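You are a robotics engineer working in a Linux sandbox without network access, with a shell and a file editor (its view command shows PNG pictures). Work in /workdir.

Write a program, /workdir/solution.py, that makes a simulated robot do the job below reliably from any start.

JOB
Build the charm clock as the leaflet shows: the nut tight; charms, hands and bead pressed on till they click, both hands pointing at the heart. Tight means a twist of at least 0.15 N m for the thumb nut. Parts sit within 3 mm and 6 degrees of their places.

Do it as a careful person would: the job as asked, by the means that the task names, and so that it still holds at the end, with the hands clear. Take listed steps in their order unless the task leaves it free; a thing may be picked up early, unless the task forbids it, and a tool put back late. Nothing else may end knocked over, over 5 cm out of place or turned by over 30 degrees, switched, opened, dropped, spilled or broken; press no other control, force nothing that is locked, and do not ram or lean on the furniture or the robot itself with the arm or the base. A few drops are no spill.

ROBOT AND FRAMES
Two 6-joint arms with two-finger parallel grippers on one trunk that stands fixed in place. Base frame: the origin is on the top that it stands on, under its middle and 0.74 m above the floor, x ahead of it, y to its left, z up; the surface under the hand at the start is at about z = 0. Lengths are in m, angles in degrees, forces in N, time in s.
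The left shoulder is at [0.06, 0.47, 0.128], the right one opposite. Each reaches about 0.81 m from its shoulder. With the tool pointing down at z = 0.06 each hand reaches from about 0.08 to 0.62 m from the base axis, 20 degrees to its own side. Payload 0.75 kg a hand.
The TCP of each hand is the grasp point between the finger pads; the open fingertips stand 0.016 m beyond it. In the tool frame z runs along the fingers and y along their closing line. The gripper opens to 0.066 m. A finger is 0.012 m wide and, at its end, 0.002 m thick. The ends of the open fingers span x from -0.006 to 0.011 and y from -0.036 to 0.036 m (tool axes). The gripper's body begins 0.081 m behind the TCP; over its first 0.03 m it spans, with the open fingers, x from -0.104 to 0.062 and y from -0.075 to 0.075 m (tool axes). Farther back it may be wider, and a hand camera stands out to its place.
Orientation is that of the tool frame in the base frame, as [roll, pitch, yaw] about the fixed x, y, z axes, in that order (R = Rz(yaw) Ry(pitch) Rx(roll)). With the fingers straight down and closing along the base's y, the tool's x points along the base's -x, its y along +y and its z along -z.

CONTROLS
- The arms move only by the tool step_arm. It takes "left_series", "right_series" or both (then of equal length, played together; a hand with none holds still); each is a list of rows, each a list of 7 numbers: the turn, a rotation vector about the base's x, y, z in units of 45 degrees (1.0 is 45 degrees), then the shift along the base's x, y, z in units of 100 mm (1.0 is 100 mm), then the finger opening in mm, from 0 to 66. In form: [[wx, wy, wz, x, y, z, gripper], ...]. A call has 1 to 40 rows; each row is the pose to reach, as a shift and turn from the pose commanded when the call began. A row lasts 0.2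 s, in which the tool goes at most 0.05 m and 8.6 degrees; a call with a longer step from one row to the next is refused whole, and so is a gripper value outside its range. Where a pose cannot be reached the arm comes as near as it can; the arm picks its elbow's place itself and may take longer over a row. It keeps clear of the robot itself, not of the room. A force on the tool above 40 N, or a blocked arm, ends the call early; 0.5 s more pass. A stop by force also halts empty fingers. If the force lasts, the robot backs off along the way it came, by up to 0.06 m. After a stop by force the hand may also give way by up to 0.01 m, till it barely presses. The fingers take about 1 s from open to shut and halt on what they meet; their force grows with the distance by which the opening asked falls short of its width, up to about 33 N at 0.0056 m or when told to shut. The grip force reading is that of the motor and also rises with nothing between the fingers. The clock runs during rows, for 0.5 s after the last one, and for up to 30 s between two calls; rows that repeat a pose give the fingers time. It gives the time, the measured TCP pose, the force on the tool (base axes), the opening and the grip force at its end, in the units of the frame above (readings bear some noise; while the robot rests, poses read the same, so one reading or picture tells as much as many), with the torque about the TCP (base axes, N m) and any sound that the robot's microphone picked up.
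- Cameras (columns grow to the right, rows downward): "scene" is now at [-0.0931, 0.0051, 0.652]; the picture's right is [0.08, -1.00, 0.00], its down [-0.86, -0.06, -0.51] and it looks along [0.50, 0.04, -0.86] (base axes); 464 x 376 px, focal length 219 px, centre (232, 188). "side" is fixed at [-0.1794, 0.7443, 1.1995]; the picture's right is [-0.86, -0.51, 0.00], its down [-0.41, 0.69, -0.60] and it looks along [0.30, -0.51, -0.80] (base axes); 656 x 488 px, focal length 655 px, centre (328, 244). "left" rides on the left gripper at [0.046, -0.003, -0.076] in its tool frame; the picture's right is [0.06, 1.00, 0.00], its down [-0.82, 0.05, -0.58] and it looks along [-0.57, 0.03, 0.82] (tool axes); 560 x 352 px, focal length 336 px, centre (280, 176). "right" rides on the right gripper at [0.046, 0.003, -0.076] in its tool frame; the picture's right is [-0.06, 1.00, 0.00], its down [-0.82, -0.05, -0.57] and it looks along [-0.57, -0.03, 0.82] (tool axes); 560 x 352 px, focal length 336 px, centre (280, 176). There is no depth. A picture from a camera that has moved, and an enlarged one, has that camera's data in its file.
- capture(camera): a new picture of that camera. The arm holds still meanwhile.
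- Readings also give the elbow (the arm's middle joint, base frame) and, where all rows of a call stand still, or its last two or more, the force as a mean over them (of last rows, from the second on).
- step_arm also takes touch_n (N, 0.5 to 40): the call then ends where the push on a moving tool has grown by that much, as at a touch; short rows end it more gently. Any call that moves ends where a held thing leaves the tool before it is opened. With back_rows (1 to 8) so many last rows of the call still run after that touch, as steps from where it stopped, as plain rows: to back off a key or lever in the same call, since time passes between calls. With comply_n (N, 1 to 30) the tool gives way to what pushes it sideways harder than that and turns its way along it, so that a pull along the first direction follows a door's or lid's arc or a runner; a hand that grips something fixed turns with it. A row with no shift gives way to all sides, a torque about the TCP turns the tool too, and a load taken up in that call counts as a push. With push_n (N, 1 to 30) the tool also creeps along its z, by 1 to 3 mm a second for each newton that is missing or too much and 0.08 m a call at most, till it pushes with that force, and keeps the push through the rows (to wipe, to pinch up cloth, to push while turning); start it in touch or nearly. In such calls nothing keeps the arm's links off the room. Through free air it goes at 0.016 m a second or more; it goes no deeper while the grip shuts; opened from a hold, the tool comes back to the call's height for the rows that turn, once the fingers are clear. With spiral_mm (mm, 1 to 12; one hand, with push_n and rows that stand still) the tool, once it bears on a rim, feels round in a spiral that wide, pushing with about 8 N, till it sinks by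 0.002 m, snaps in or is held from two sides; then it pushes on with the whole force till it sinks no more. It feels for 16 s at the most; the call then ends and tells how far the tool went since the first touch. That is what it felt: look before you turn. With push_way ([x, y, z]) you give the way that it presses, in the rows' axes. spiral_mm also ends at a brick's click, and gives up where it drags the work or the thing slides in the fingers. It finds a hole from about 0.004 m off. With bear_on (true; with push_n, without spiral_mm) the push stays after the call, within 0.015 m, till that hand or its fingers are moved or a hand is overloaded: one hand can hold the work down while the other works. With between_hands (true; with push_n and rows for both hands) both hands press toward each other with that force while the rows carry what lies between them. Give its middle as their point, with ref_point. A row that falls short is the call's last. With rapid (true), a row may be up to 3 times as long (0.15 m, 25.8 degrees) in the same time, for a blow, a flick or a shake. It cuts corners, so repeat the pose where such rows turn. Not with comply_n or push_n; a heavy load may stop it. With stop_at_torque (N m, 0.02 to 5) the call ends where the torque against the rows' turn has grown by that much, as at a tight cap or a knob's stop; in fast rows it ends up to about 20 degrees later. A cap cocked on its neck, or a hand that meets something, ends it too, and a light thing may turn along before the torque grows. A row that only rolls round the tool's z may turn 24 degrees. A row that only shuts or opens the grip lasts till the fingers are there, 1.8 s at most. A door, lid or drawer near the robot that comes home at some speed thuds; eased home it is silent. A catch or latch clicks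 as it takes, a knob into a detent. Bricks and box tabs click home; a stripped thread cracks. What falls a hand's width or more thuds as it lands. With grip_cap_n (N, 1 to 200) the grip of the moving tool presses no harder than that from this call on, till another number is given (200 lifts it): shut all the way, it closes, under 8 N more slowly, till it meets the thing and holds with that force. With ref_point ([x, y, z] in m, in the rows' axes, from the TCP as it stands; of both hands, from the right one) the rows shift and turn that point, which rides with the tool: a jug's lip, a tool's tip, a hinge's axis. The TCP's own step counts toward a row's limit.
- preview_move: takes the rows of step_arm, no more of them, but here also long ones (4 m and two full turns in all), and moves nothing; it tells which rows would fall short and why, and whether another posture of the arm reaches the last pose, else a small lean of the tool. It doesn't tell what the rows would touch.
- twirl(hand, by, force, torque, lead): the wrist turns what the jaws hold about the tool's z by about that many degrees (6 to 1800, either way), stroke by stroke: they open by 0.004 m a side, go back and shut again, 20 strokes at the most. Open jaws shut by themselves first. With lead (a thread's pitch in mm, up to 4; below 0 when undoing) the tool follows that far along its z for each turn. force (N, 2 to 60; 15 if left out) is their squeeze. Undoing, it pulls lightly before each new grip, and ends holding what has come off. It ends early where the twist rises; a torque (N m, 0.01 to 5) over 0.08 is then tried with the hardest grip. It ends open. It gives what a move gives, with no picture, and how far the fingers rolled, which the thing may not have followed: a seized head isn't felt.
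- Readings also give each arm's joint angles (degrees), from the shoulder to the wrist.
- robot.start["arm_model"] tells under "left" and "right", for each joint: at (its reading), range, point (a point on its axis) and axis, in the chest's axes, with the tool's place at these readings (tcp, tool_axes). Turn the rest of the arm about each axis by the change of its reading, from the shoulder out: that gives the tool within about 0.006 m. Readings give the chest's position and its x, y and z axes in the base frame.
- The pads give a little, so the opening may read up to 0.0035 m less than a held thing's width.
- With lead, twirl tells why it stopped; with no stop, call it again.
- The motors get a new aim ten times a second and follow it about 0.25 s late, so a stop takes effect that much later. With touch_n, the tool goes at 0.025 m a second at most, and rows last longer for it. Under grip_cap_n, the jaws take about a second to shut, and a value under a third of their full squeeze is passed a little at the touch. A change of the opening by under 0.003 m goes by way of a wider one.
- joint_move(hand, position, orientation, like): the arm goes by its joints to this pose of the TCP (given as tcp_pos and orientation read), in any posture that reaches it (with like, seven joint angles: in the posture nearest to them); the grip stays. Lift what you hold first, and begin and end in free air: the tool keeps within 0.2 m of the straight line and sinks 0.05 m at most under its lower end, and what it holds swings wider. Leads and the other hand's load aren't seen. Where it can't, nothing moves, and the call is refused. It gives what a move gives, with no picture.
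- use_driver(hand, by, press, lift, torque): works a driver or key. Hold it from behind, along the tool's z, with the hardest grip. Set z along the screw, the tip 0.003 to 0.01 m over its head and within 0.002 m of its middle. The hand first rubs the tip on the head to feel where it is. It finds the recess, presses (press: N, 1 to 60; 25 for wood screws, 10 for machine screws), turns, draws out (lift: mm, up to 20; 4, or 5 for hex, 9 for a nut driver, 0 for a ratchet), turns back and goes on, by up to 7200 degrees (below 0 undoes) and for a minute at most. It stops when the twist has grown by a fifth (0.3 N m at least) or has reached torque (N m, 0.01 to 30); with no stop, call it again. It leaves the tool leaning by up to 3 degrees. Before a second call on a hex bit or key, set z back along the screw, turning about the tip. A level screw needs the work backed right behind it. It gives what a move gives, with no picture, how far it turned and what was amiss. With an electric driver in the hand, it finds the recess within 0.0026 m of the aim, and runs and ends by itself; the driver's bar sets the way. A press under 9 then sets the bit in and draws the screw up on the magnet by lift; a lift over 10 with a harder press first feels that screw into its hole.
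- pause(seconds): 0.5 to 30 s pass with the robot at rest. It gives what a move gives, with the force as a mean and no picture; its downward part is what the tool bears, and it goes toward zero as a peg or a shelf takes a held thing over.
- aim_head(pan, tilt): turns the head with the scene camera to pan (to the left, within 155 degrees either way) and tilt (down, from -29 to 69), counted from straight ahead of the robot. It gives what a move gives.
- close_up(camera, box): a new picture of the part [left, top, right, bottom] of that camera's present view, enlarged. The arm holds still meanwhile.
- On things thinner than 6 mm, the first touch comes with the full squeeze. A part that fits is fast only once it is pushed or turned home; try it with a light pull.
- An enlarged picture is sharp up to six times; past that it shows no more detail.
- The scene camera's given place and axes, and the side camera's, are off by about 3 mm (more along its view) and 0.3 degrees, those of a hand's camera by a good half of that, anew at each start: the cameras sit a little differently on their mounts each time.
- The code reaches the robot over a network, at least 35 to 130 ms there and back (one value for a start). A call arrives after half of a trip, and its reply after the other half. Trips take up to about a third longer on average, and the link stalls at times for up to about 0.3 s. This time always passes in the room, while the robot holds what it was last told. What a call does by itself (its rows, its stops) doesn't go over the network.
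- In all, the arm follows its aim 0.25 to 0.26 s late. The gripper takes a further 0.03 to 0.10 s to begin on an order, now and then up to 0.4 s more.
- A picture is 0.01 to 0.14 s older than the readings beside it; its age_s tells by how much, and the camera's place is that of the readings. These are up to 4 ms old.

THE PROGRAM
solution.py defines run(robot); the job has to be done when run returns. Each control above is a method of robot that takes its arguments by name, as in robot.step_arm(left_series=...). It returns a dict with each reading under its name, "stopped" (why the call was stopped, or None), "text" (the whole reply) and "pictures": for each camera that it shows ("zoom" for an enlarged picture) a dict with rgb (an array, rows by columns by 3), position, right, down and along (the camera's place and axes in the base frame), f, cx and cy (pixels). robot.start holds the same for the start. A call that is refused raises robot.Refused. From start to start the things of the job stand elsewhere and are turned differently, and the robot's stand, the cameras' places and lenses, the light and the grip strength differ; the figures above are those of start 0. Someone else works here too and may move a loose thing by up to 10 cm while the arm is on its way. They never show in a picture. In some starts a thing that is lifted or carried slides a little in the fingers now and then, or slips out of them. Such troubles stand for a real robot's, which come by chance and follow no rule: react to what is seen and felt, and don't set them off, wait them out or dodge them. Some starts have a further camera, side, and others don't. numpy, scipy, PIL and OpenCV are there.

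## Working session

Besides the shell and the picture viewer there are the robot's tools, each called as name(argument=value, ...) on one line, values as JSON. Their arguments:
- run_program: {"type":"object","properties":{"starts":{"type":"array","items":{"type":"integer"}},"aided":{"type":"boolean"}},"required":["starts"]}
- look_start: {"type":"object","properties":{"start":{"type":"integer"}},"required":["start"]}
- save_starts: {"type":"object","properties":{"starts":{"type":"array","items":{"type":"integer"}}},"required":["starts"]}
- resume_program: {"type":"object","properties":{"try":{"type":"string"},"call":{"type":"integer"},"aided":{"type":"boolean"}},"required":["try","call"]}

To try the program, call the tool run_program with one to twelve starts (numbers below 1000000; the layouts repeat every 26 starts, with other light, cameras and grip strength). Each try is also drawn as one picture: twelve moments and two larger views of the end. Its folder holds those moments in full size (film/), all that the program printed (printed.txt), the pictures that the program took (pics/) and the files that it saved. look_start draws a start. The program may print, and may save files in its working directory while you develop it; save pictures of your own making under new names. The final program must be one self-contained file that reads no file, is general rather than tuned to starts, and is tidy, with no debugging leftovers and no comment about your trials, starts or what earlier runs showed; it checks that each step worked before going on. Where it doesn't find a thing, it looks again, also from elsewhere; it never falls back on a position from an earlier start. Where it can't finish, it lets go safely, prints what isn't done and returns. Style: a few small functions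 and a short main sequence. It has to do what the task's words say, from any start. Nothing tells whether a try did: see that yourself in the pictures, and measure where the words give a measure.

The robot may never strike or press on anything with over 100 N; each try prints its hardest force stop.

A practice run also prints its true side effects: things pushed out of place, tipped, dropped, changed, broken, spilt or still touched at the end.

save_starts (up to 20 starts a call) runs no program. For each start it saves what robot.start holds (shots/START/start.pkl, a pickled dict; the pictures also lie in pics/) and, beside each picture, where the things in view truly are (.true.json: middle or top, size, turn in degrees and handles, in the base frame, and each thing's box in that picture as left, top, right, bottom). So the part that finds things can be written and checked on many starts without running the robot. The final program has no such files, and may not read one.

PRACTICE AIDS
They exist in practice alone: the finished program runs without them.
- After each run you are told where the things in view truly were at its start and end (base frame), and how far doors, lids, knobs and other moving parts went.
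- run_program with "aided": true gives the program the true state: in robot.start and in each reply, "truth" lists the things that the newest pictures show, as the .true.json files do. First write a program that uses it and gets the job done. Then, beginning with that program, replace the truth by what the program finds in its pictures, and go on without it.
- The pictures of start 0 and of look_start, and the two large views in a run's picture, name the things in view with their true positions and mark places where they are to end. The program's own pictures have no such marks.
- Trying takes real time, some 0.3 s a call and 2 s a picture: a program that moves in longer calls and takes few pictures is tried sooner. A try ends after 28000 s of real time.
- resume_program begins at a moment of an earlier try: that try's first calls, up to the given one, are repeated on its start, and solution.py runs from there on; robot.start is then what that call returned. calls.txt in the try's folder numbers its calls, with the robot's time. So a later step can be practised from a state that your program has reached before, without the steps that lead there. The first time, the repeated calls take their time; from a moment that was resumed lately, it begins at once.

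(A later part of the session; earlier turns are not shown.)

View /workdir/runs/053_start312/film.png

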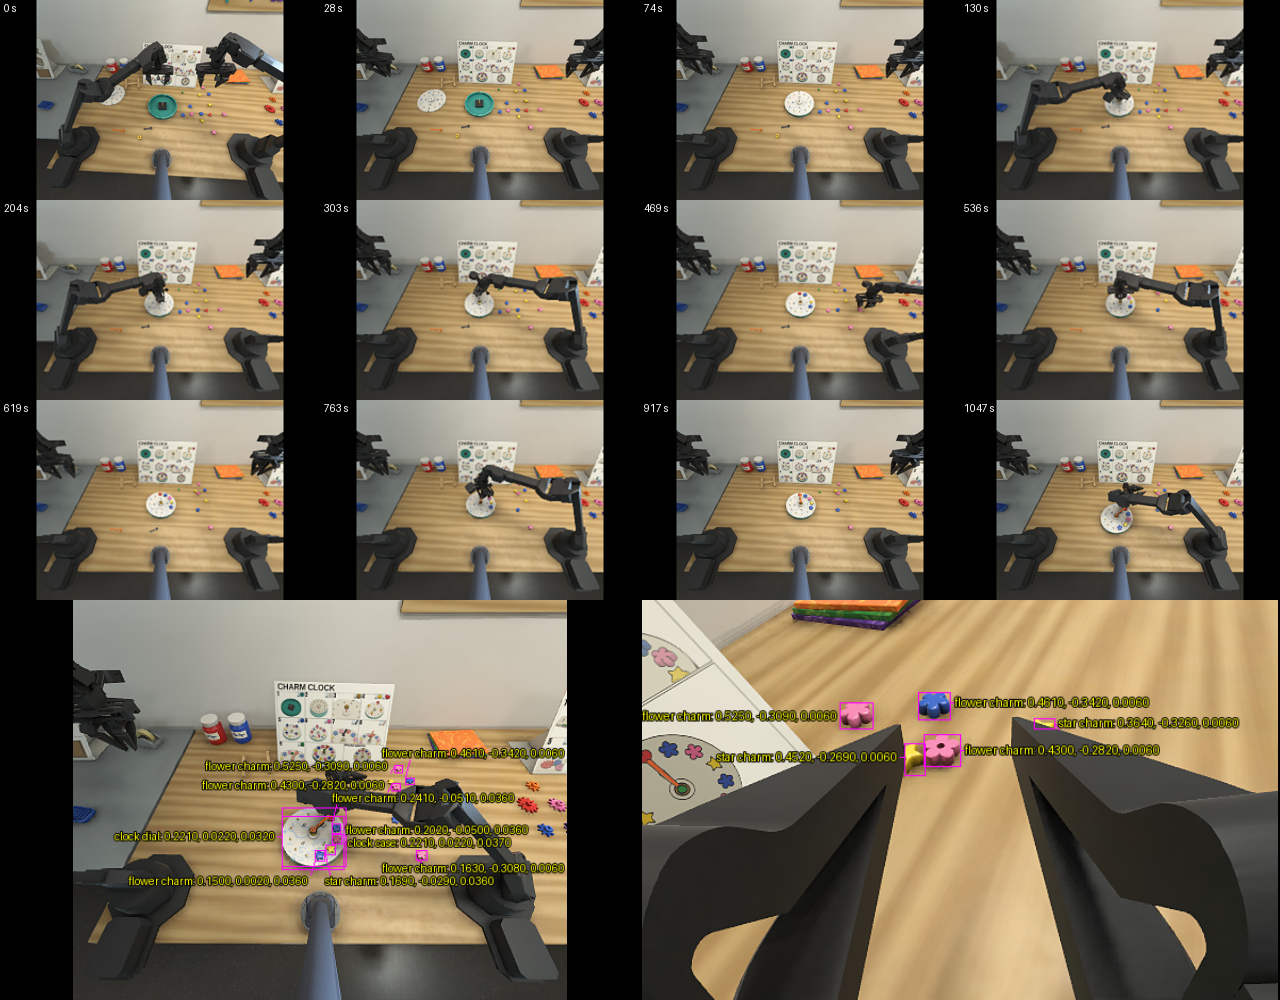

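```bash
cd /workdir && wc -l src/*.py && cat src/h_steps.py
```

```text
   96 src/a_geometry.py
  116 src/b_models.py
  207 src/c_vision.py
  228 src/d_finding.py
  228 src/e_robot.py
  138 src/f_planning.py
  201 src/g_bench.py
  513 src/h_steps.py
  131 src/i_main.py
 1858 total
# ---------------------------------------------------------------- taking and putting

def sight(view, kind, near, reach):
    """The pose of a part that lies still within reach of where it is expected."""
    model, period = MODELS[kind], LOOKS[kind][3]
    if kind == "dial":
        T, _ = best_of(slide(view, model, nudged(near, degrees=a * UP), reach) for a in (-6, -3, 0, 3, 6))
        T, share = fit(view, model, T, 0.005, [0.02, 0.02, 0.02, 5, 5, 5])
    else:
        yaws = range(0, period if period and reach > 0.01 and tilt_of(near) < 45 else 1, 12)
        slack = [0.01, 0.01, 0.003, 1, 1, 10 if period or 45 < tilt_of(near) < 135 else 0.01]
        starts = best_few((slide(view, model, near @ level(0, 0, 0, wrap(a, period or 1)), reach) for a in yaws), 3)
        starts = [pose(S[:3, :3], view.on_level(view.project(S[:3, 3]), near[2, 3])) for S in starts]
        T, share = best_of(fit(view, model, S, 0.003, slack) for S in starts)
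        share *= resemblance(view, kind, T, strict=False) > (0.5 if reach > 0.01 else 0.25)
    if share < 0.55 and kind == "nut" and view.mend_glare():
        return sight(view, kind, near, reach)
    if share < 0.55:
        raise Trouble(f"the {kind} is not where it was")
    return T


def get_around(arm, plan, T):
    """Lowers the open fingers around the part at T, by the camera and by their touch on the table. Gives its pose."""
    over = arm.above(T @ plan.grip, 0.015 if tilt_of(T) < 45 else 0.02)
    arm.settle(over, within=2 * MM, above=5 * MM, below=8 * MM, tries=2)
    floor = None
    for attempt in range(6):
        view = arm.look()
        T = sight(view, plan.kind, T, 0.005)
        tips = min(carry(arm.tool, finger.rings[1])[:, 2].min() for finger in fingers(arm.width))
        foot = lowest(plan.kind, T)[2]
        if arm.push > 4.5 and 0 < tips - foot < 12 * MM and plan.kind != "dial":
            floor = tips
        if floor is not None:
            ray = middle(plan.kind, T) - view.pose[:3, 3]
            T = nudged(T, ray / ray[2] * (floor - foot))
        shift, turned = gap(T @ plan.grip, arm.tool)
        front, side, _ = np.abs(shift * [1, 1, 0] @ arm.tool[:3, :3]) / MM
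        in_place = front < 1.5 + attempt / 4 and side < 2 and -shift[2] / MM < 1.5 + attempt / 2
        if in_place and norm(turned) < 4 and arm.push < 8:
            return T
        if arm.push > 4.5:
            arm.rise(0.018)
        arm.settle(T @ plan.grip)
    raise Trouble(f"the fingers did not get around the {plan.kind}")


def viewpoint(arm, grasp):
    """The pose from which the hand camera shows a part before it is gripped."""
    return nudged(arm.above(grasp, 0.036), 0.006 * grasp[:3, 0] * [1, 1, 0] * (arm.distance(grasp) > 0.15))


def pick_up(bench, plan):
    """Takes the part as planned; or, if it lies turned another way, notes that and leaves it. Tells which."""
    arm, kind, grasp = plan.arm, plan.kind, plan.part @ plan.grip
    bench.use(arm)
    bench.travel(arm, viewpoint(arm, grasp), opening=plan.width + 14 * MM)
    T = sight(arm.look(), kind, plan.part, 0.025)
    if norm(gap(T, plan.part)[1]) > 15:
        plan.part[:] = moved_like(plan.part, T)
        return False
    T = get_around(arm, plan, T)
    held = inv(arm.tool) @ T
    arm.grip(0)
    if not -5 * MM < arm.width - plan.width < 2 * MM:
        raise Trouble(f"the {kind} is not between the fingers")
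    arm.load = plan
    arm.held = arm.taken = nudged(held, (0, inv(plan.grip)[1, 3] - held[1, 3], 0))
    bench.loose[kind] = [T for T in bench.loose[kind] if T is not plan.part]
    return True


def see_held(arm):
    """Finds where the part now sits between the fingers, and gives the view. The bead takes an enlarged picture."""
    whole = arm.look()
    kind, taken = arm.load.kind, arm.tool @ arm.taken
    if arm.width < 8 * MM:
        raise Trouble(f"the {kind} slipped out")
    model, spin = MODELS[kind], bool(LOOKS[kind][3])
    view = arm.look(middle(kind, taken), 3) if kind == "bead" else whole
    found = [fit(view, model, arm.tool @ arm.held, 0.0015, [0.002, 0.002, 0.0005, 0.7, 0.7, 0.01 + 5 * spin], taken)]
    if found[0][1] < 0.7:
        pads = arm.tool @ PADS
        starts = [slide(view, model, pads @ pose(turn([0, pivot, 0])) @ inv(pads) @ taken @ level(0, 0, 0, yaw), 0.006)
                  for pivot in range(-80, 81, 20) for yaw in (0, -18, 18, 36, -36)[:1 + 4 * spin]]
        found += [fit(view, model, T, 0.002, [0.003, 0.003, 0.003, 8, 8, 0.01 + 8 * spin]) for T in best_few(starts, 5)]
        slid = slide(view, model, taken, 0.006)[0]
        found += [fit(view, model, slid, 0.002, [0.003, 0.003, 0.001, 0.7, 0.7, 0.01 + 8 * spin])]
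    T, share = max(found, key=lambda f: f[1] - min(tilt_of(inv(taken) @ f[0]) / 50, 0.25))
    if share > 0.5:
        arm.held = inv(arm.tool) @ T
    arm.load.shaky = share <= 0.5 or norm(gap(T, taken)[1]) > 15
    if arm.load.shaky:
        raise Trouble(f"the {kind} has turned between the fingers")
    whole.blockers += [(solid, T) for solid in model]
    whole.mask = None
    return whole


def lower(arm, T, force):
    """Lowers the held part toward T until it clicks or bears with that force."""
    for _ in range(25):
        shift, _ = gap(arm.holding_at(T), arm.tool)
        step = np.r_[shift[:2] * 0.6 * (arm.push < 6), -3.5 * MM]
        if not arm.move(nudged(arm.tool, step)) or arm.push > force or shift[2] > 4 * MM:
            return


def above_seat(bench, arm, place):
    return gap(arm.tool @ arm.held, bench.clock @ place)[0][2]


def line_up(bench, arm, place):
    """Takes the held part to just above the tip of its peg or of the spindle."""
    tip = 6 * MM if norm(place[:2, 3]) > 0.01 else 74 * MM - place[2, 3]
    bench.travel(arm, arm.holding_at(bench.clock @ place, max(tip + 0.03, 0.05)))
    bench.see_clock(arm, see_held(arm), 0.012)
    clicks = bench.link.clicks
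    for _ in range(4):
        arm.settle(arm.holding_at(bench.clock @ place, tip + 5 * MM), above=3 * MM, below=4 * MM)
        if bench.link.clicks != clicks:
            return
        bench.follow_clock(see_held(arm))
        shift, turned = gap(bench.clock @ place, arm.tool @ arm.held)
        if -shift[2] < tip + 11 * MM and norm(shift[:2]) < 1.8 * MM and norm(turned) < 3:
            return


def toppled(kind, T):
    """Where a part comes to lie that is let go at T."""
    pivot = level(*lowest(kind, T))
    return T if tilt_of(T) > 80 else pivot @ pose(turn(righting(T))) @ inv(pivot) @ T


def swing_down(kind, T, tool):
    """The tool's way that lowers the hub of a hand which stands on its tip at T; the hub turns between the pads."""
    if "hand" not in kind or not 45 < tilt_of(T) < 80:
        return []
    tip, pads = lowest(kind, T), tool @ PADS
    swings = np.outer(np.linspace(0, tilt_of(T) - 10, 5)[1:], T[:3, 1])
    lever = pads[:3, 3] - tip
    return [nudged(pads, turn(-swing) @ lever - lever, 0.55 * swing) @ inv(PADS) for swing in swings]


def set_down(bench, arm, T):
    kind = arm.load.kind
    bench.travel(arm, arm.holding_at(T, 0.02))
    lower(arm, T, 5)
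    T = moved_like(T, arm.tool @ arm.held)
    arm.move(*swing_down(kind, T, T @ inv(arm.held)), step=0.01)
    bench.loose.setdefault(kind, []).append(toppled(kind, T))
    arm.let_go(14 * MM)


def reachable(bench, arm, T, room):
    """Whether the arm gets down to T, with that much room toward the robot's own body."""
    body = min((arm.shoulder, np.zeros(3)), key=lambda point: norm(point[:2] - T[:2, 3]))
    inward = (body - T[:3, 3]) * [1, 1, 0]
    return arm.can_reach(*bench.route(arm, viewpoint(arm, T)), nudged(T, room * (inward / norm(inward) - 0.5 * UP)))


def all_plans(bench, kind, parts, goal):
    obstacles = bench.obstacles()
    return ranked(plan for part in parts for arm in bench.arms
                  for plan in plans(arm, kind, part, goal, obstacles, bench.leaflet))


def first_feasible(bench, candidates, room):
    known = {}
    for plan in candidates:
        arm, ends = plan.arm, (plan.part @ plan.grip, plan.goal @ level(0, 0, 0, plan.spin) @ plan.grip)
        keys = [(arm.side, *T.round(4).flat) for T in ends]
        for key, T in zip(keys, ends):
            if key not in known and all(known.get(other, True) for other in keys):
                bench.park(*(other for other in bench.arms if other is not arm))
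                known[key] = reachable(bench, arm, T, room)
        if all(known.get(key) for key in keys):
            return plan


def relay_plan(bench, kind, goal, room):
    """The first leg of a way by a free spot, where the part is gripped anew. Its cost is that of both legs."""
    part = min(bench.loose[kind], key=lambda T: norm(T[:2, 3] - goal[:2, 3]))
    spot, candidates = bench.free_spots(kind, [bench.nearest_arm(T) for T in (part, goal)], goal)[0], []
    for yaw in range(0, LOOKS[kind][3] or 1, 45):
        stop = spot @ level(0, 0, 0, yaw)
        for onward in all_plans(bench, kind, [stop], goal)[:1]:
            candidates += [replace(plan, cost=plan.cost + onward.cost + DETOUR)
                           for plan in all_plans(bench, kind, [part], stop)]
    return first_feasible(bench, sorted(candidates, key=lambda plan: plan.cost), room)


def best_plan(bench, kind, goal):
    for room in (10 * MM, 2 * MM):
        found = [first_feasible(bench, all_plans(bench, kind, bench.loose[kind], goal), room)]
        if kind != "dial" and (found[0] is None or found[0].cost > 2 * DETOUR):
            found.append(relay_plan(bench, kind, goal, room))
        if any(found):
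            return min(filter(None, found), key=lambda plan: plan.cost)
    raise Trouble(f"the {kind} is out of reach")


def inspect(bench, kind, part):
    """Looks closely, from two sides, how a part lies."""
    arm, place, sightings = bench.nearest_arm(part), place_of(kind, part), []
    bench.use(arm)
    for aside in np.array([1, -1]) * (45 if arm.distance(part) > 0.25 else 135):
        view = bench.hover(arm, place[:3, 3], place[2, 3] + 0.055, aside)
        near = [P for P in round_patches(view, kind, place[2, 3], 5) if norm(gap(P, place)[0]) < 0.03]
        T, _ = max((how_it_lies(kind, (view, P)) for P in [place, *near[:2]]),
                   key=lambda f: f[1] - 5 * norm(middle(kind, f[0])[:2] - place[:2, 3]))
        sightings.append((view if "hand" in kind else arm.look(middle(kind, T), 2.5), place_of(kind, T)))
    T, score = how_it_lies(kind, *sightings)
    if score < 0.5:
        raise Trouble(f"the {kind} is not where it was")
    if kind == "nut" and T[:3, 2] @ part[:3, 2] < -0.3:
        T = T @ NUT_OVER
    return nudged(T, (place[2, 3] - lowest(kind, T)[2]) * UP)


def tipping_plans(bench, arm, kind, part):
    """Ways of taking a tumbled part to a free spot: tipped there toward upright, or else laid to suit that."""
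    pitch = 90 if tilt_of(part) < 135 else ON_HEAD[kind]
    tilt, tipped = (-25, 25) if pitch == 90 else (-38, 68 if "hand" in kind else 92)
    edges = [edge for edge in EDGES[kind] if pitch > 90 or part[2, :2] @ polar(1, edge) < -0.98]
    edges = [0] if pitch > 90 and "hand" in kind else edges
    obstacles, points = bench.obstacles(but=part), gripper_points(0.04)

    def cost(T):
        body = carry(T, points[points[:, 2] < -0.04])
        low = body[body[:, 2] < 0.04]
        sagging = bool(len(low)) * abs(np.cos(np.radians(arm.roll(T))))
        return awkwardness(arm, T, points, obstacles, bench.leaflet) + bench.crowding(low, 0.018) + sagging

    ways = [(0, edge, tumbled_grip(kind, pitch, edge, 0, tilt), tipped) for edge in edges]
    ways += [(3 * DETOUR, edge, tumbled_grip(kind, pitch, edge, heading, slant), pitch)
             for edge in edges for heading in (0, 180) for slant in (0, 20, -20)]
    ways = [(extra + cost(part @ grip), edge, grip, then) for extra, edge, grip, then in ways]
    spots = bench.free_spots(kind, [arm], part)[:30:2]
    for taking, edge, grip, then in sorted(ways, key=lambda way: way[0])[:4]:
        for place in (spot @ level(0, 0, 0, yaw) for spot in spots for yaw in ALL_ROUND if taking < HOPELESS):
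            goal = lying(kind, place, then, edge)
            onward = (then == pitch) * cost(goal @ tumbled_grip(kind, pitch, edge, 0, tilt))
            onward += sum(cost(T) for T in swing_down(kind, goal, goal @ grip)[-1:])
            turning = abs(arm.roll(goal @ grip) - arm.roll(part @ grip)) / 200
            yield Plan(taking + cost(goal @ grip) + onward + turning, arm, kind, part, goal, grip, 0)


def set_upright(bench, kind, part):
    """Tips a part that lies on its head onto its edge, and one on its edge onto its foot."""
    for _ in range(7):
        part[:] = inspect(bench, kind, part)
        if tilt_of(part) < 45:
            part[:] = level(*part[:3, 3], yaw_of(part))
            return
        candidates = ranked(plan for arm in bench.arms for plan in tipping_plans(bench, arm, kind, part))
        plan = first_feasible(bench, candidates, 5 * MM)
        if plan is None:
            raise Trouble(f"the tumbled {kind} is out of reach")
        if pick_up(bench, plan):
            set_down(bench, plan.arm, plan.goal)
            part = bench.loose[kind][-1]
    raise Trouble(f"the {kind} could not be set upright")


def fetch(bench, kind, goal):
    """Picks up a part of that kind, first any on the dial, with a grip that also suits its goal. Gives the arm."""
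    if not bench.loose.get(kind):
        bench.survey(kind)
    bench.loose[kind] = [T for T in bench.loose[kind] if T[2, 3] > 0.02] or bench.loose[kind]
    if kind in bench.tumbled:
        for part in list(bench.loose[kind]):
            set_upright(bench, kind, part)
        bench.tumbled.remove(kind)
    for _ in range(5):
        plan = best_plan(bench, kind, goal)
        if pick_up(bench, plan):
            if plan.goal is goal:
                return plan.arm
            set_down(bench, plan.arm, plan.goal @ level(0, 0, 0, plan.spin))
    raise Trouble(f"no good grip on the {kind} was found")


# ---------------------------------------------------------------- the steps

def watch_dial(bench, arm):
    """Finds where the dial sits between the fingers, by the head camera."""
    body = prism("", box(-104, 66, -78, 78), [(-200, 1), (-60, 1)], spacing=50)
    T = arm.tool @ arm.held
    view = bench.head.look(T[:3, 3], 0.3, [(solid, arm.tool) for solid in (body, *fingers(arm.width))])
    arm.held = inv(arm.tool) @ sight(view, "dial", T, 0.015)


def steer_dial(bench, arm, seat, height, within):
    """Corrects the dial until it hangs that high over its seat, or bears on the spindle."""
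    for _ in range(4):
        watch_dial(bench, arm)
        shift, turned = gap(seat, arm.tool @ arm.held)
        if arm.push > 10 or norm(shift[:2]) < within and norm(turned) < 0.8 and -shift[2] < height + 4 * MM:
            return
        arm.settle(arm.holding_at(seat, height), within=0.7 * MM, above=2 * MM, slant=0.5)


def pin_shows(bench, dial):
    """Whether the case's pin stands in the dial's notch."""
    pin, *beside = (carry(dial, np.c_[polar(np.arange(93, 98) * MM, a), np.full(5, 7 * MM)]) for a in (0, 6, -6))
    view = bench.head.look(pin[2], 0.1)
    return min(contrast(view, "brass", pin, side).mean() for side in beside) > 0.2


def seat_dial(bench, step):
    bench.loose = {"dial": [bench.find_big("dial", 0.004)]}
    seat = bench.clock @ step.place
    if bench.dial_origin is None:
        bench.dial_origin = bench.loose["dial"][0]
    arm = fetch(bench, "dial", seat)
    bench.travel(arm, arm.holding_at(seat, 0.075))
    for height, within in ((0.057, 3 * MM), (0.056, 1.0 * MM), (0.014, 1.5 * MM)):
        arm.unload()
        steer_dial(bench, arm, seat, height, within)
    lower(arm, seat, 10)
    if above_seat(bench, arm, step.place) > 15 * MM:
        arm.feel_in()
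    if above_seat(bench, arm, step.place) > 15 * MM:
        raise Trouble("the dial did not go down the spindle")
    arm.unload()
    nearest = bench.nearest_arm(seat)
    if nearest.distance(seat) > 0.56:
        toward = (nearest.shoulder - seat[:3, 3]) * [1, 1, 0] / nearest.distance(seat)
        arm.move(nudged(arm.tool, toward * min(nearest.distance(seat) - 0.55, 0.04)), step=0.008)
    arm.let_go()
    bench.park()
    dial = bench.find_big("dial", 0.024)
    bench.clock = level(*dial[:2, 3], 0, yaw_of(dial))
    if not pin_shows(bench, dial):
        raise Trouble("the notch missed the pin")


def start_nut(bench, step):
    tumbled, arm = "nut" in bench.tumbled, fetch(bench, "nut", bench.clock @ step.place)
    place = step.place @ level(0, 0, 0, arm.load.spin)
    line_up(bench, arm, place)
    lower(arm, bench.clock @ place, 7)
    if above_seat(bench, arm, place) > 7 * MM:
        arm.feel_in()
    if above_seat(bench, arm, place) > 14 * MM:
        raise Trouble("the nut did not go down the spindle")
    if tumbled and above_seat(bench, arm, place) < 1.5 * MM:
        arm.held, arm.load.part = arm.held @ NUT_OVER, arm.load.part @ NUT_OVER
        raise Trouble("the nut met no thread and has to be turned over")
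    arm.let_go()
    bench.nut_started = True


def round_nut(bench, arm):
    """Sets the open fingers round the nut, on its axis and clear of the dial's boss, with the wrist wound back."""
    low, high = 42.5 * MM, max(51.5 - bench.strokes, 47) * MM
    arm.twirl(arm.roll(arm.tool) - 162)
    for attempt in range(8):
        bench.see_clock(arm, arm.look(), 0.01)
        goal = pose(pointing(arm.azimuth(arm.tool) + 162), carry(bench.clock, (high + 15.6 * MM) * UP)) @ level(-MM, 0)
        shift, turned = gap(goal, arm.tool)
        if norm(shift[:2]) < (2 + attempt / 5) * MM and 0 < shift[2] < high - low and norm(turned[:2]) < 1.5:
            return
        arm.settle(nudged(goal, -2 * MM * UP), within=1.5 * MM, above=2 * MM, below=high - low - 2 * MM, slant=1.0)
    raise Trouble("the fingers did not get round the nut")


def bear_down(arm):
    """Presses the clock to the table, so that it does not turn along. Tells how far the command sank."""
    for depth in (6, 9, 12, 15):
        arm.move(nudged(arm.tool, -(6 if depth == 6 else 3) * MM * UP))
        if arm.push > 9:
            break
    return depth * MM


def stroke(arm):
    """Turns the gripped nut as far as the wrist goes or the nut lets it, and opens. Tells the twist that it took."""
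    depth, twist = bear_down(arm), 0.0
    if not arm.twirl(324, stop_at_torque=0.1):
        depth = bear_down(arm)
        for _ in range(5):
            if twist < 0.32 and arm.roll(arm.tool) > -166:
                arm.twirl(5)
                twist = max(twist, arm.twist)
    arm.move(nudged(arm.tool, 6 * MM * UP))
    arm.move(nudged(arm.tool, (depth - 3 * MM) * UP), opening=0.046)
    return twist


def fasten_nut(bench, step):
    """Runs the nut down its thread, stroke by stroke, until the twist is well over 0.15 N m."""
    if not bench.nut_started:
        start_nut(bench, step)
    arm = min(bench.arms, key=lambda arm: max(arm.distance(bench.clock), 0.53) + 0.001 * (arm.tool[2, 3] > 0.2))
    bench.use(arm)
    above = nudged(bench.clock @ pose(pointing(0)), 0.095 * UP)
    bench.travel(arm, pose(pointing(arm.azimuth(above) + arm.roll(arm.tool)), above[:3, 3]), opening=0.046)
    for _ in range(12):
        round_nut(bench, arm)
        arm.grip(0)
        bench.strokes += 1
        if not 0.018 < arm.width < 0.026:
            raise Trouble("the nut is not between the fingers")
        if stroke(arm) >= 0.24:
            return arm.rise(0.04)
    raise Trouble("the nut did not get tight")


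def twist_off(arm, plan, T, way):
    """Grips the part that has clicked on at T, and twists it that way round and rocks it until it comes loose."""
    T, clicks = get_around(arm, plan, T), arm.link.clicks
    arm.grip(0)
    for twist, rock in ((9, 0), (9, 0), (9, 0), (0, 6), (0, -12), (0, 12), (-9, -6), (-9, 0)):
        arm.move(nudged(T, 2 * MM * UP, twist * way * UP + rock * arm.tool[:3, 0]) @ inv(T) @ arm.tool)
        if arm.link.clicks < clicks:
            arm.load = plan
            arm.held = arm.taken = inv(plan.grip)
            return


def see_aim(bench, arm, kind, place, aim):
    """The pose of a part that was let go at about that aim from its place, and by how much it is seen to be turned."""
    model, view = MODELS[kind], arm.look()
    view.blockers += [(solid, bench.clock @ place @ level(0, 0, 0, aim)) for solid in model]
    bench.see_clock(arm, view, 0.008)
    view, seat = arm.look(), bench.clock @ place
    T, _ = best_of(slide(view, model, seat @ level(0, 0, 0, aim + a), 0.001) for a in range(-20, 21, 4))
    T, share = fit(view, model, T, 0.002, [0.001, 0.001, 0.0002, 0.1, 0.1, 5])
    return T, wrap(yaw_of(inv(seat) @ T), LOOKS[kind][3]) * (share > 0.6)


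def look_past(arm):
    """What the hand camera sees round the held part."""
    view = arm.look()
    view.blockers += [(solid, arm.tool @ arm.held) for solid in MODELS[arm.load.kind]]
    return view


def try_pull(bench, arm, place):
    """Pulls lightly at a part that is down on its seat, since a click may go unheard.

    If the clock comes along, level or tipping over its far rim, the part is fast. A pop now is the part's own.
    """
    if norm(gap(arm.tool @ arm.held, bench.clock @ place)[0]) > 15 * MM:
        return
    arm.unload()
    model, before = bench.clock_model(), arm.tool
    resting = match_clock(look_past(arm), model, bench.clock, 0.012)[0]
    for _ in range(3):
        if gap(arm.tool, before)[0][2] < 7 * MM:
            arm.rise(0.013)
    view, shift, seat = look_past(arm), gap(arm.tool, before)[0], resting @ place
    tipping = np.cross(gap(seat, resting)[0], UP) / 0.074 * np.degrees(shift[2] / 0.174)
    poses = [resting, *(nudged(seat, shift, share * tipping) @ inv(place) for share in (0, 0.5, 1))]
    stayed, *came = (fit(view, model, T, 0.002, [0.002, 0.002, 0.001, 0.5, 0.5, 0.5])[1] for T in poses)
    fast = bench.link.clicks >= len(bench.pressed) and max(came) > max(stayed, 0.5)
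    bench.link.clicks = len(bench.pressed) + int(fast)
    if fast:
        lower(arm, seat, 5)


def press_home(bench, arm, place):
    """Sets the held part on its peg and presses until it has clicked, feeling for the hole if need be."""
    for width in (3, 4, 5):
        if not bench.clicked():
            try_pull(bench, arm, place)
        if not bench.clicked():
            arm.unload()
            line_up(bench, arm, place)
        if not bench.clicked():
            lower(arm, bench.clock @ place, 7)
        if not bench.clicked():
            arm.feel_in(width)
        if not bench.clicked():
            lower(arm, bench.clock @ place, 14)
    if not bench.clicked():
        try_pull(bench, arm, place)


def take_up_again(bench, step):
    """Grips a part that is in doubt where it sits; from then on it counts as not clicked on. Gives the arm."""
    bench.doubted.remove(step)
    bench.done.remove(step)
    bench.loose[step.kind] = [bench.clock @ step.place]
    arm = fetch(bench, step.kind, bench.clock @ step.place)
    bench.link.clicks = len(bench.pressed)
    return arm


def press_fit(bench, step):
    """Presses a charm, a hand or the bead on until it clicks."""
    arm = take_up_again(bench, step) if step in bench.done else fetch(bench, step.kind, bench.clock @ step.place)
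    plan, place = arm.load, step.place @ level(0, 0, 0, arm.load.spin)
    press_home(bench, arm, place)
    if not bench.clicked():
        raise Trouble(f"the {step.name} did not click")
    if arm.push < 7:
        arm.move(nudged(arm.tool, -3.5 * MM * UP))
    aim = yaw_of(inv(bench.clock @ place) @ arm.tool @ arm.held)
    spare = room(carry(arm.tool, gripper_points(arm.width)), bench.obstacles(), bench.leaflet)
    arm.let_go(np.clip(2 * spare - 6 * MM, 7 * MM, 14 * MM))
    if not bench.clicked():
        raise Trouble(f"the {step.name} popped off again")
    T, off = see_aim(bench, arm, step.kind, place, aim) if step.kind != "bead" else (None, 0)
    bench.askew[step] = abs(off) > 5
    if bench.askew[step]:
        twist_off(arm, plan, T, -np.sign(off))
        raise Trouble(f"the {step.name} was {off:.0f} degrees askew")
```

```bash
cd /workdir && cat src/g_bench.py src/i_main.py
```

```text
# ---------------------------------------------------------------- what is known about the table

@dataclass(eq=False)
class Step:
    name: str
    kind: str
    place: np.ndarray


# The leaflet's steps in their order: each part and its place on the clock.
CHARMS = [("heart", 12), ("star", 3), ("star", 6), ("star", 9),
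          *(("blue flower", hour) for hour in (1, 4, 7, 10)), *(("pink flower", hour) for hour in (2, 5, 8, 11))]
STEPS = [*(Step(kind, kind, level(0, 0, z * MM)) for kind, z in (("dial", 24), ("nut", 40))),
         *(Step(f"{kind} at {hour}", kind, hour_place(hour, 30 * MM)) for kind, hour in CHARMS),
         *(Step(kind, kind, level(0, 0, z * MM)) for kind, z in (("hour hand", 49), ("minute hand", 58), ("bead", 67)))]
TILES = [(0.47, 0.45), (0.47, 0.0), (0.47, -0.45), (0.14, 0.34), (0.14, 0.0), (0.14, -0.34)]


class Bench:
    """The robot's arms and head, the clock with the steps done so far, and the loose parts."""

    def __init__(self, robot):
        self.link = Link(robot)
        self.head, self.arms = Head(self.link), [Arm(self.link, side) for side in ("right", "left")]
        self.clock, self.leaflet, self.clutter, self.dial_origin = None, None, None, None
        self.done, self.doubted, self.askew, self.nut_started, self.strokes = [], set(), {}, False, 0
        self.loose, self.tumbled, self.trued = {}, set(), set()

    @property
    def left_to_do(self):
        return [step for step in STEPS if step not in self.done]

    @property
    def behind_leaflet(self):
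        """What the leaflet hides; its own pictures of the parts don't count."""
        return [] if self.leaflet is None else [(LEAFLET, self.leaflet)]

    @property
    def pressed(self):
        """The steps done whose parts have clicked on."""
        return [step for step in STEPS[2:] if step in self.done]

    def clicked(self):
        """Whether one more part has clicked on. It objects once an earlier one has popped off."""
        if self.link.clicks < len(self.pressed):
            raise Trouble("another part popped off")
        return self.link.clicks > len(self.pressed)

    def clock_model(self):
        fitted = [solid.at(step.place) for step in self.done for solid in MODELS[step.kind]]
        return [SHELL, NOTCH_PIN, *SPINDLE, *fitted]

    def obstacles(self, but=None):
        found = [[*self.clock[:2, 3], radius * MM, top * MM] for radius, top in ((100, 26), (18, 40), (8, 76))]
        found += [[*(self.clock @ hour_place(hour, 0))[:2, 3], 3 * MM, 33 * MM] for hour in range(12)]
        things = [(step.kind, self.clock @ step.place) for step in self.done[1:]]
        things += [(kind, T) for kind, poses in self.loose.items() for T in poses if T is not but]
        return np.array(found + [post for kind, T in things for post in posts(kind, T)])

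    def nearest_arm(self, T):
        return min(self.arms, key=lambda arm: arm.distance(T))

    def route(self, arm, goal):
        """The way up, across and down to goal, clear of the clock, the leaflet and the robot's own body."""
        start, ends = arm.tool, []
        overhang = 0.13 if min(tilt_of(start), tilt_of(goal)) < 143.5 else arm.overhang
        line = np.linspace(start[:2, 3], goal[:2, 3], 30)
        passing = 0 if self.clock is None else norm(line - self.clock[:2, 3], axis=1).min() - overhang
        height = 0.2 * overhang + (0.11 if passing < 0.055 else 0.078 if passing < 0.14 or not arm.load else 0.06)
        for T in (start, goal):
            over = arm.above(T, max(height - T[2, 3], 0))
            out = nudged(over, (over[:3, 3] - arm.shoulder) * [1, 1, 0] * max(0.22 / arm.distance(over) - 1, 0))
            x = max(out[0, 3], 0.15)
            if self.leaflet is not None:
                x = min(x, out[0, 3] - carry(inv(self.leaflet), out[:3, 3])[0] - 0.06 - overhang)
            stops = [T, over, out, nudged(out, (x - out[0, 3], 0, 0))]
            ends.append([stop for last, stop in zip(stops, stops[1:]) if norm(gap(stop, last)[0]) > 5 * MM])
        return [*ends[0], *ends[1][::-1], goal]

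    def travel(self, arm, goal, opening=None):
        if not arm.move(*self.route(arm, goal), opening=opening, step=0.025 if arm.load else 0.04):
            lost = arm.load and arm.width < 8 * MM
            raise Trouble(f"the {arm.load.kind} slipped out" if lost else "the arm was stopped")

    def park(self, *arms):
        for arm in arms or self.arms:
            if norm(gap(arm.home, arm.tool)[0]) > 0.04:
                self.travel(arm, arm.home)

    def hover(self, arm, point, height, aside=0):
        """Takes the hand camera as nearly over that point as the arm reaches, facing outward or aside."""
        heading = bearing(point[:2] - arm.shoulder[:2]) + aside
        toward = point[:2] - polar(0.05, heading) - arm.shoulder[:2]
        point = arm.shoulder[:2] + polar(np.clip(norm(toward), 0.2, 0.54), bearing(toward))
        self.travel(arm, pose(pointing(heading, 0 if aside else 10), (*point, height)), opening=0.066)
        return arm.look()

    def use(self, arm):
        """Clears the way for that arm; before its first work it learns its lean from the clock."""
        self.park(*(other for other in self.arms if other is not arm))
        if arm.side not in self.trued and self.done:
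            self.see_clock(arm, self.hover(arm, self.clock[:3, 3], 0.16), 0.03)
            self.trued.add(arm.side)

    def see_clock(self, arm, view, reach):
        """Fits the clock in a hand camera's view. Since it stands level, any slant is the arm's lean."""
        T, share = match_clock(view, self.clock_model(), self.clock, reach)
        if share < 0.7:
            T, share = match_clock(view, self.clock_model(), self.clock, 0.03)
        if share < 0.6 or tilt_of(T) > 10 or abs(T[2, 3]) > 0.025:
            raise Trouble("the clock is not where it was")
        before = arm.tool
        arm.lean = arm.lean + turn([0, 0, -arm.azimuth(before)]) @ righting(T)
        self.clock = arm.tool @ inv(before) @ T

    def follow_clock(self, view):
        """Small corrections from close by, where the fingers hide most of the pegs."""
        T, share = fit(view, self.clock_model(), self.clock, 0.002, [0.002, 0.002, 0.001, 0.1, 0.1, 0.2])
        if share > 0.6:
            self.clock = level(*T[:3, 3], yaw_of(T))

    def find_big(self, kind, z=0.0):
        """The case or the dial, by the head camera. Until the dial is seated, it may lean steeply on something."""
        leans = [(0, 0, 0), *((*polar(24, a), 0) for a in range(0, 360, 30) if not self.done)]
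        fitted = [solid.at(inv(STEPS[0].place) @ step.place) for step in self.pressed for solid in MODELS[step.kind]]
        for pan in (0, 30, -30):
            whole = self.head.aim(pan)
            whole.blockers = self.behind_leaflet
            for patch in round_patches(whole, kind, z, 3):
                view = self.head.look(patch[:3, 3], 0.31)
                T, share = find_case(view, patch) if kind == "case" else best_of(
                    find_dial(view, nudged(patch, degrees=lean), fitted) for lean in leans)
                if share > 0.7:
                    return T
        raise Trouble(f"the {kind} was not found")

    def find_clock(self):
        self.park()
        if self.leaflet is None:
            self.leaflet = find_leaflet(self.head.aim())
        T = self.find_big("dial", 0.024) if self.done else self.find_big("case")
        self.clock, self.loose = level(*T[:2, 3], 0 if self.done else T[2, 3], yaw_of(T)), {}

    def table_views(self):
        """Ever more pictures in which a loose part may show, each with the height at which it would lie."""
        clock = [(solid, self.clock) for solid in self.clock_model()] + self.behind_leaflet
        on_clock = [pair for pair in clock if pair[0].middle[2] > 0.031]
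        for pan in (0, 35, -35):
            self.head.aim(pan)
            views = [self.head.look(turn([0, 0, pan]) @ (x, y, 0), 0.37 + 0.38 * x, clock) for x, y in TILES]
            self.clutter = self.clutter if pan else find_clutter(views)
            yield [(view, 0.0) for view in views]
            if not pan:
                yield [(self.head.look(self.clock[:3, 3], 0.26, on_clock), 0.03)]
        for arm in self.arms:
            for x, y in ((0.25, 0.3), (0.45, 0.3), (0.45, 0.05), (0.22, 0.05)):
                view = self.hover(arm, np.array([x, y * np.sign(arm.shoulder[1])]), 0.2)
                view.blockers += clock
                yield [(view, 0.0)]
            self.park(arm)

    def survey(self, needed):
        """Looks for all the loose parts, and goes on looking until there is one of the needed kind."""
        self.park()
        not_loose = [arm.load.kind for arm in self.arms if arm.load] + (["nut"] if self.nut_started else [])
        wanted = collections.Counter(step.kind for step in self.left_to_do) - collections.Counter(not_loose)
        self.loose = {kind: [] for kind in wanted}
        for looks, views in enumerate(self.table_views()):
            missing = [kind for kind in wanted if len(self.loose[kind]) < wanted[kind]]
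            found = [(score, kind, T) for kind in missing for view, z in views
                     for T, score in spot(view, kind, z, kind in self.tumbled)]
            for score, kind, T in sorted(found, key=lambda f: -f[0]):
                taken = any(norm(T[:2, 3] - other[:2, 3]) < 0.014 for poses in self.loose.values() for other in poses)
                if taken or len(self.loose[kind]) == wanted[kind]:
                    continue
                if len(views) > 1 and (score < 0.66 or "hand" in kind):
                    T, score = recognise(self.head.look(T[:3, 3], 0.2), kind, T, kind in self.tumbled)
                if score > 0.6:
                    self.loose[kind].append(T)
            if needed is None or len(self.loose[needed]) >= (1 if looks else wanted[needed]):
                return
        raise Trouble(f"no loose {needed} was found")

    def crowding(self, points, radius):
        """How badly things on the table reach into that radius round these points."""
        return 3 * (max(0, radius - self.clutter.query(points[:, :2])[0].min(initial=1)) / (5 * MM)) ** 2

    def free_spots(self, kind, arms, near):
        """Places on the table, beginning with the bare ones where these arms work with ease."""
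        radius, obstacles = max(0.04, OVERHANG.get(kind, 0) + 0.005), self.obstacles()

        def cost(T):
            taken = room(T[None, :3, 3], obstacles + [0, 0, 0, 1], self.leaflet) < radius + 0.01
            taken |= norm(T[:2, 3] - self.clock[:2, 3]) < 0.165
            reach = sum(max(0, abs(arm.distance(T) - 0.4) - 0.1) ** 2 for arm in arms) / 0.06 ** 2
            return self.crowding(T[None, :3, 3], radius) + HOPELESS * taken + reach + 3 * norm(T[:2, 3] - near[:2, 3])

        grid = [level(x, y) for x in np.arange(0.15, 0.46, 0.025) for y in np.arange(-0.4, 0.41, 0.025)]
        return sorted(grid, key=cost)


# ---------------------------------------------------------------- the whole job

def missing_charms(bench):
    """The charms pressed on that don't show in their places to the head camera, the surest first."""
    hands = [(solid, bench.clock @ step.place) for step in bench.pressed if "hand" in step.kind
             for solid in MODELS[step.kind]]
    view, scores = bench.head.look(bench.clock[:3, 3] + 0.03 * UP, 0.24, hands), {}
    for step in (step for step in bench.pressed if step.kind in dict(CHARMS)):
        scores[step] = resemblance(view, step.kind, slide(view, MODELS[step.kind], bench.clock @ step.place, 0.002)[0])
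    return sorted((step for step in scores if scores[step] < 0.45), key=scores.get)


def recount(bench, last):
    """Brings the steps done into line with the clicks and pops that were heard.

    A part that popped is missing from its place, or else lies loose on it near the last step's and is in doubt.
    """
    popped = len(bench.pressed) - bench.link.clicks
    if popped < 0:
        bench.done += bench.left_to_do[:1]
    if popped > 0:
        missing = missing_charms(bench)[:popped]
        bench.done = [step for step in bench.done if step not in missing]
        near = [step for step in bench.pressed if norm(gap(step.place, last.place)[0]) < 0.045]
        if len(missing) < popped:
            bench.doubted |= {step for step in near if step.place[2, 3] == max(other.place[2, 3] for other in near)}
    bench.doubted &= set(bench.done)
    bench.link.clicks = len(bench.pressed)


def look_in_place(bench, step):
    """Notes whether the step's part already lies on its peg or on the spindle."""
    place = bench.clock @ step.place
    view = bench.head.look(place[:3, 3], 0.14)
    if step.kind == "nut":
        T = slide(view, MODELS["nut"], nudged(place, 4 * MM * UP), 0.004)[0]
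        bench.nut_started = resemblance(view, "nut", T, strict=False) > 0.5
    elif step.kind != "dial":
        T, score = identify(view, step.kind, place)
        if score > 0.55:
            bench.loose[step.kind] = [level(*place[:3, 3], yaw_of(T))]


def put_aside(bench, arm):
    """Lays the held part on a bare place; one that sits badly in the fingers is not first carried up for a look."""
    if arm.load.kind == "dial":
        return set_down(bench, arm, bench.dial_origin)
    if not arm.load.shaky:
        bench.survey(None)
    spot = bench.free_spots(arm.load.kind, [arm], arm.load.part)[0]
    stance = inv(place_of(arm.load.kind, arm.load.part)) @ arm.load.part
    set_down(bench, arm, min((spot @ level(0, 0, 0, yaw) @ stance for yaw in ALL_ROUND),
                             key=lambda T: strain(arm, arm.holding_at(T)) + abs(arm.roll(arm.holding_at(T))) / 300))


def uncover_case(bench):
    """Takes a dial that lies unseated on the case back to where it first lay."""
    bench.park()
    dial = bench.find_big("dial", 0.025)
    if norm(gap(dial, bench.clock)[0][:2]) < 0.195:
        bench.loose = {"dial": [dial]}
        put_aside(bench, fetch(bench, "dial", bench.dial_origin))


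def take_stock(bench, last):
    """Frees the hands, finds the clock anew and sees how far the job has got."""
    for arm in bench.arms:
        arm.unload()
        if not arm.opening and (arm.load is None or arm.width < 8 * MM):
            arm.let_go()
        if arm.load and arm.load.shaky:
            put_aside(bench, arm)
    if not bench.done and bench.dial_origin is not None and not any(arm.load for arm in bench.arms):
        uncover_case(bench)
    bench.find_clock()
    recount(bench, last)
    for arm in bench.arms:
        if arm.load:
            put_aside(bench, arm)
    bench.park()
    if bench.left_to_do:
        look_in_place(bench, bench.left_to_do[0])


def build(bench):
    """Works through the leaflet; after a trouble it takes stock and tries again."""
    tries, unsure, step = collections.Counter(), True, STEPS[0]
    while (bench.doubted or bench.left_to_do or unsure) and tries[step] < 10:
        try:
            if unsure:
                take_stock(bench, step)
                unsure = False
                continue
            step = min([*bench.doubted, *bench.left_to_do], key=STEPS.index)
            {"dial": seat_dial, "nut": fasten_nut}.get(step.kind, press_fit)(bench, step)
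            bench.done.append(step)
            bench.link.clicks = min(bench.link.clicks, len(bench.pressed))
            unsure = step.kind in ("nut", "bead") or bench.link.clicks < len(bench.pressed)
        except FAILURES as trouble:
            print(f"{step.name}: {trouble}")
            bench.tumbled |= {step.kind} & EDGES.keys()
            for arm in bench.arms:
                arm.mishaps.append(arm.tool)
            unsure = True
        tries[step] += 1


def withdraw(bench):
    """Puts back what is still in the fingers and takes the hands clear."""
    for arm in bench.arms:
        with contextlib.suppress(*FAILURES):
            if arm.load:
                set_down(bench, arm, arm.load.part)
        with contextlib.suppress(*FAILURES):
            if not arm.opening:
                arm.let_go()
            bench.park(arm)


def run(robot):
    bench = Bench(robot)
    with contextlib.suppress(*FAILURES):
        bench.park()
        for arm in bench.arms:
            arm.find_fingers()
    build(bench)
    withdraw(bench)
    left = [step.name for step in STEPS if step not in bench.done or step in bench.doubted or bench.askew.get(step)]
    print("Not done: " + ", ".join(left) if left else "The clock is built.")
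```

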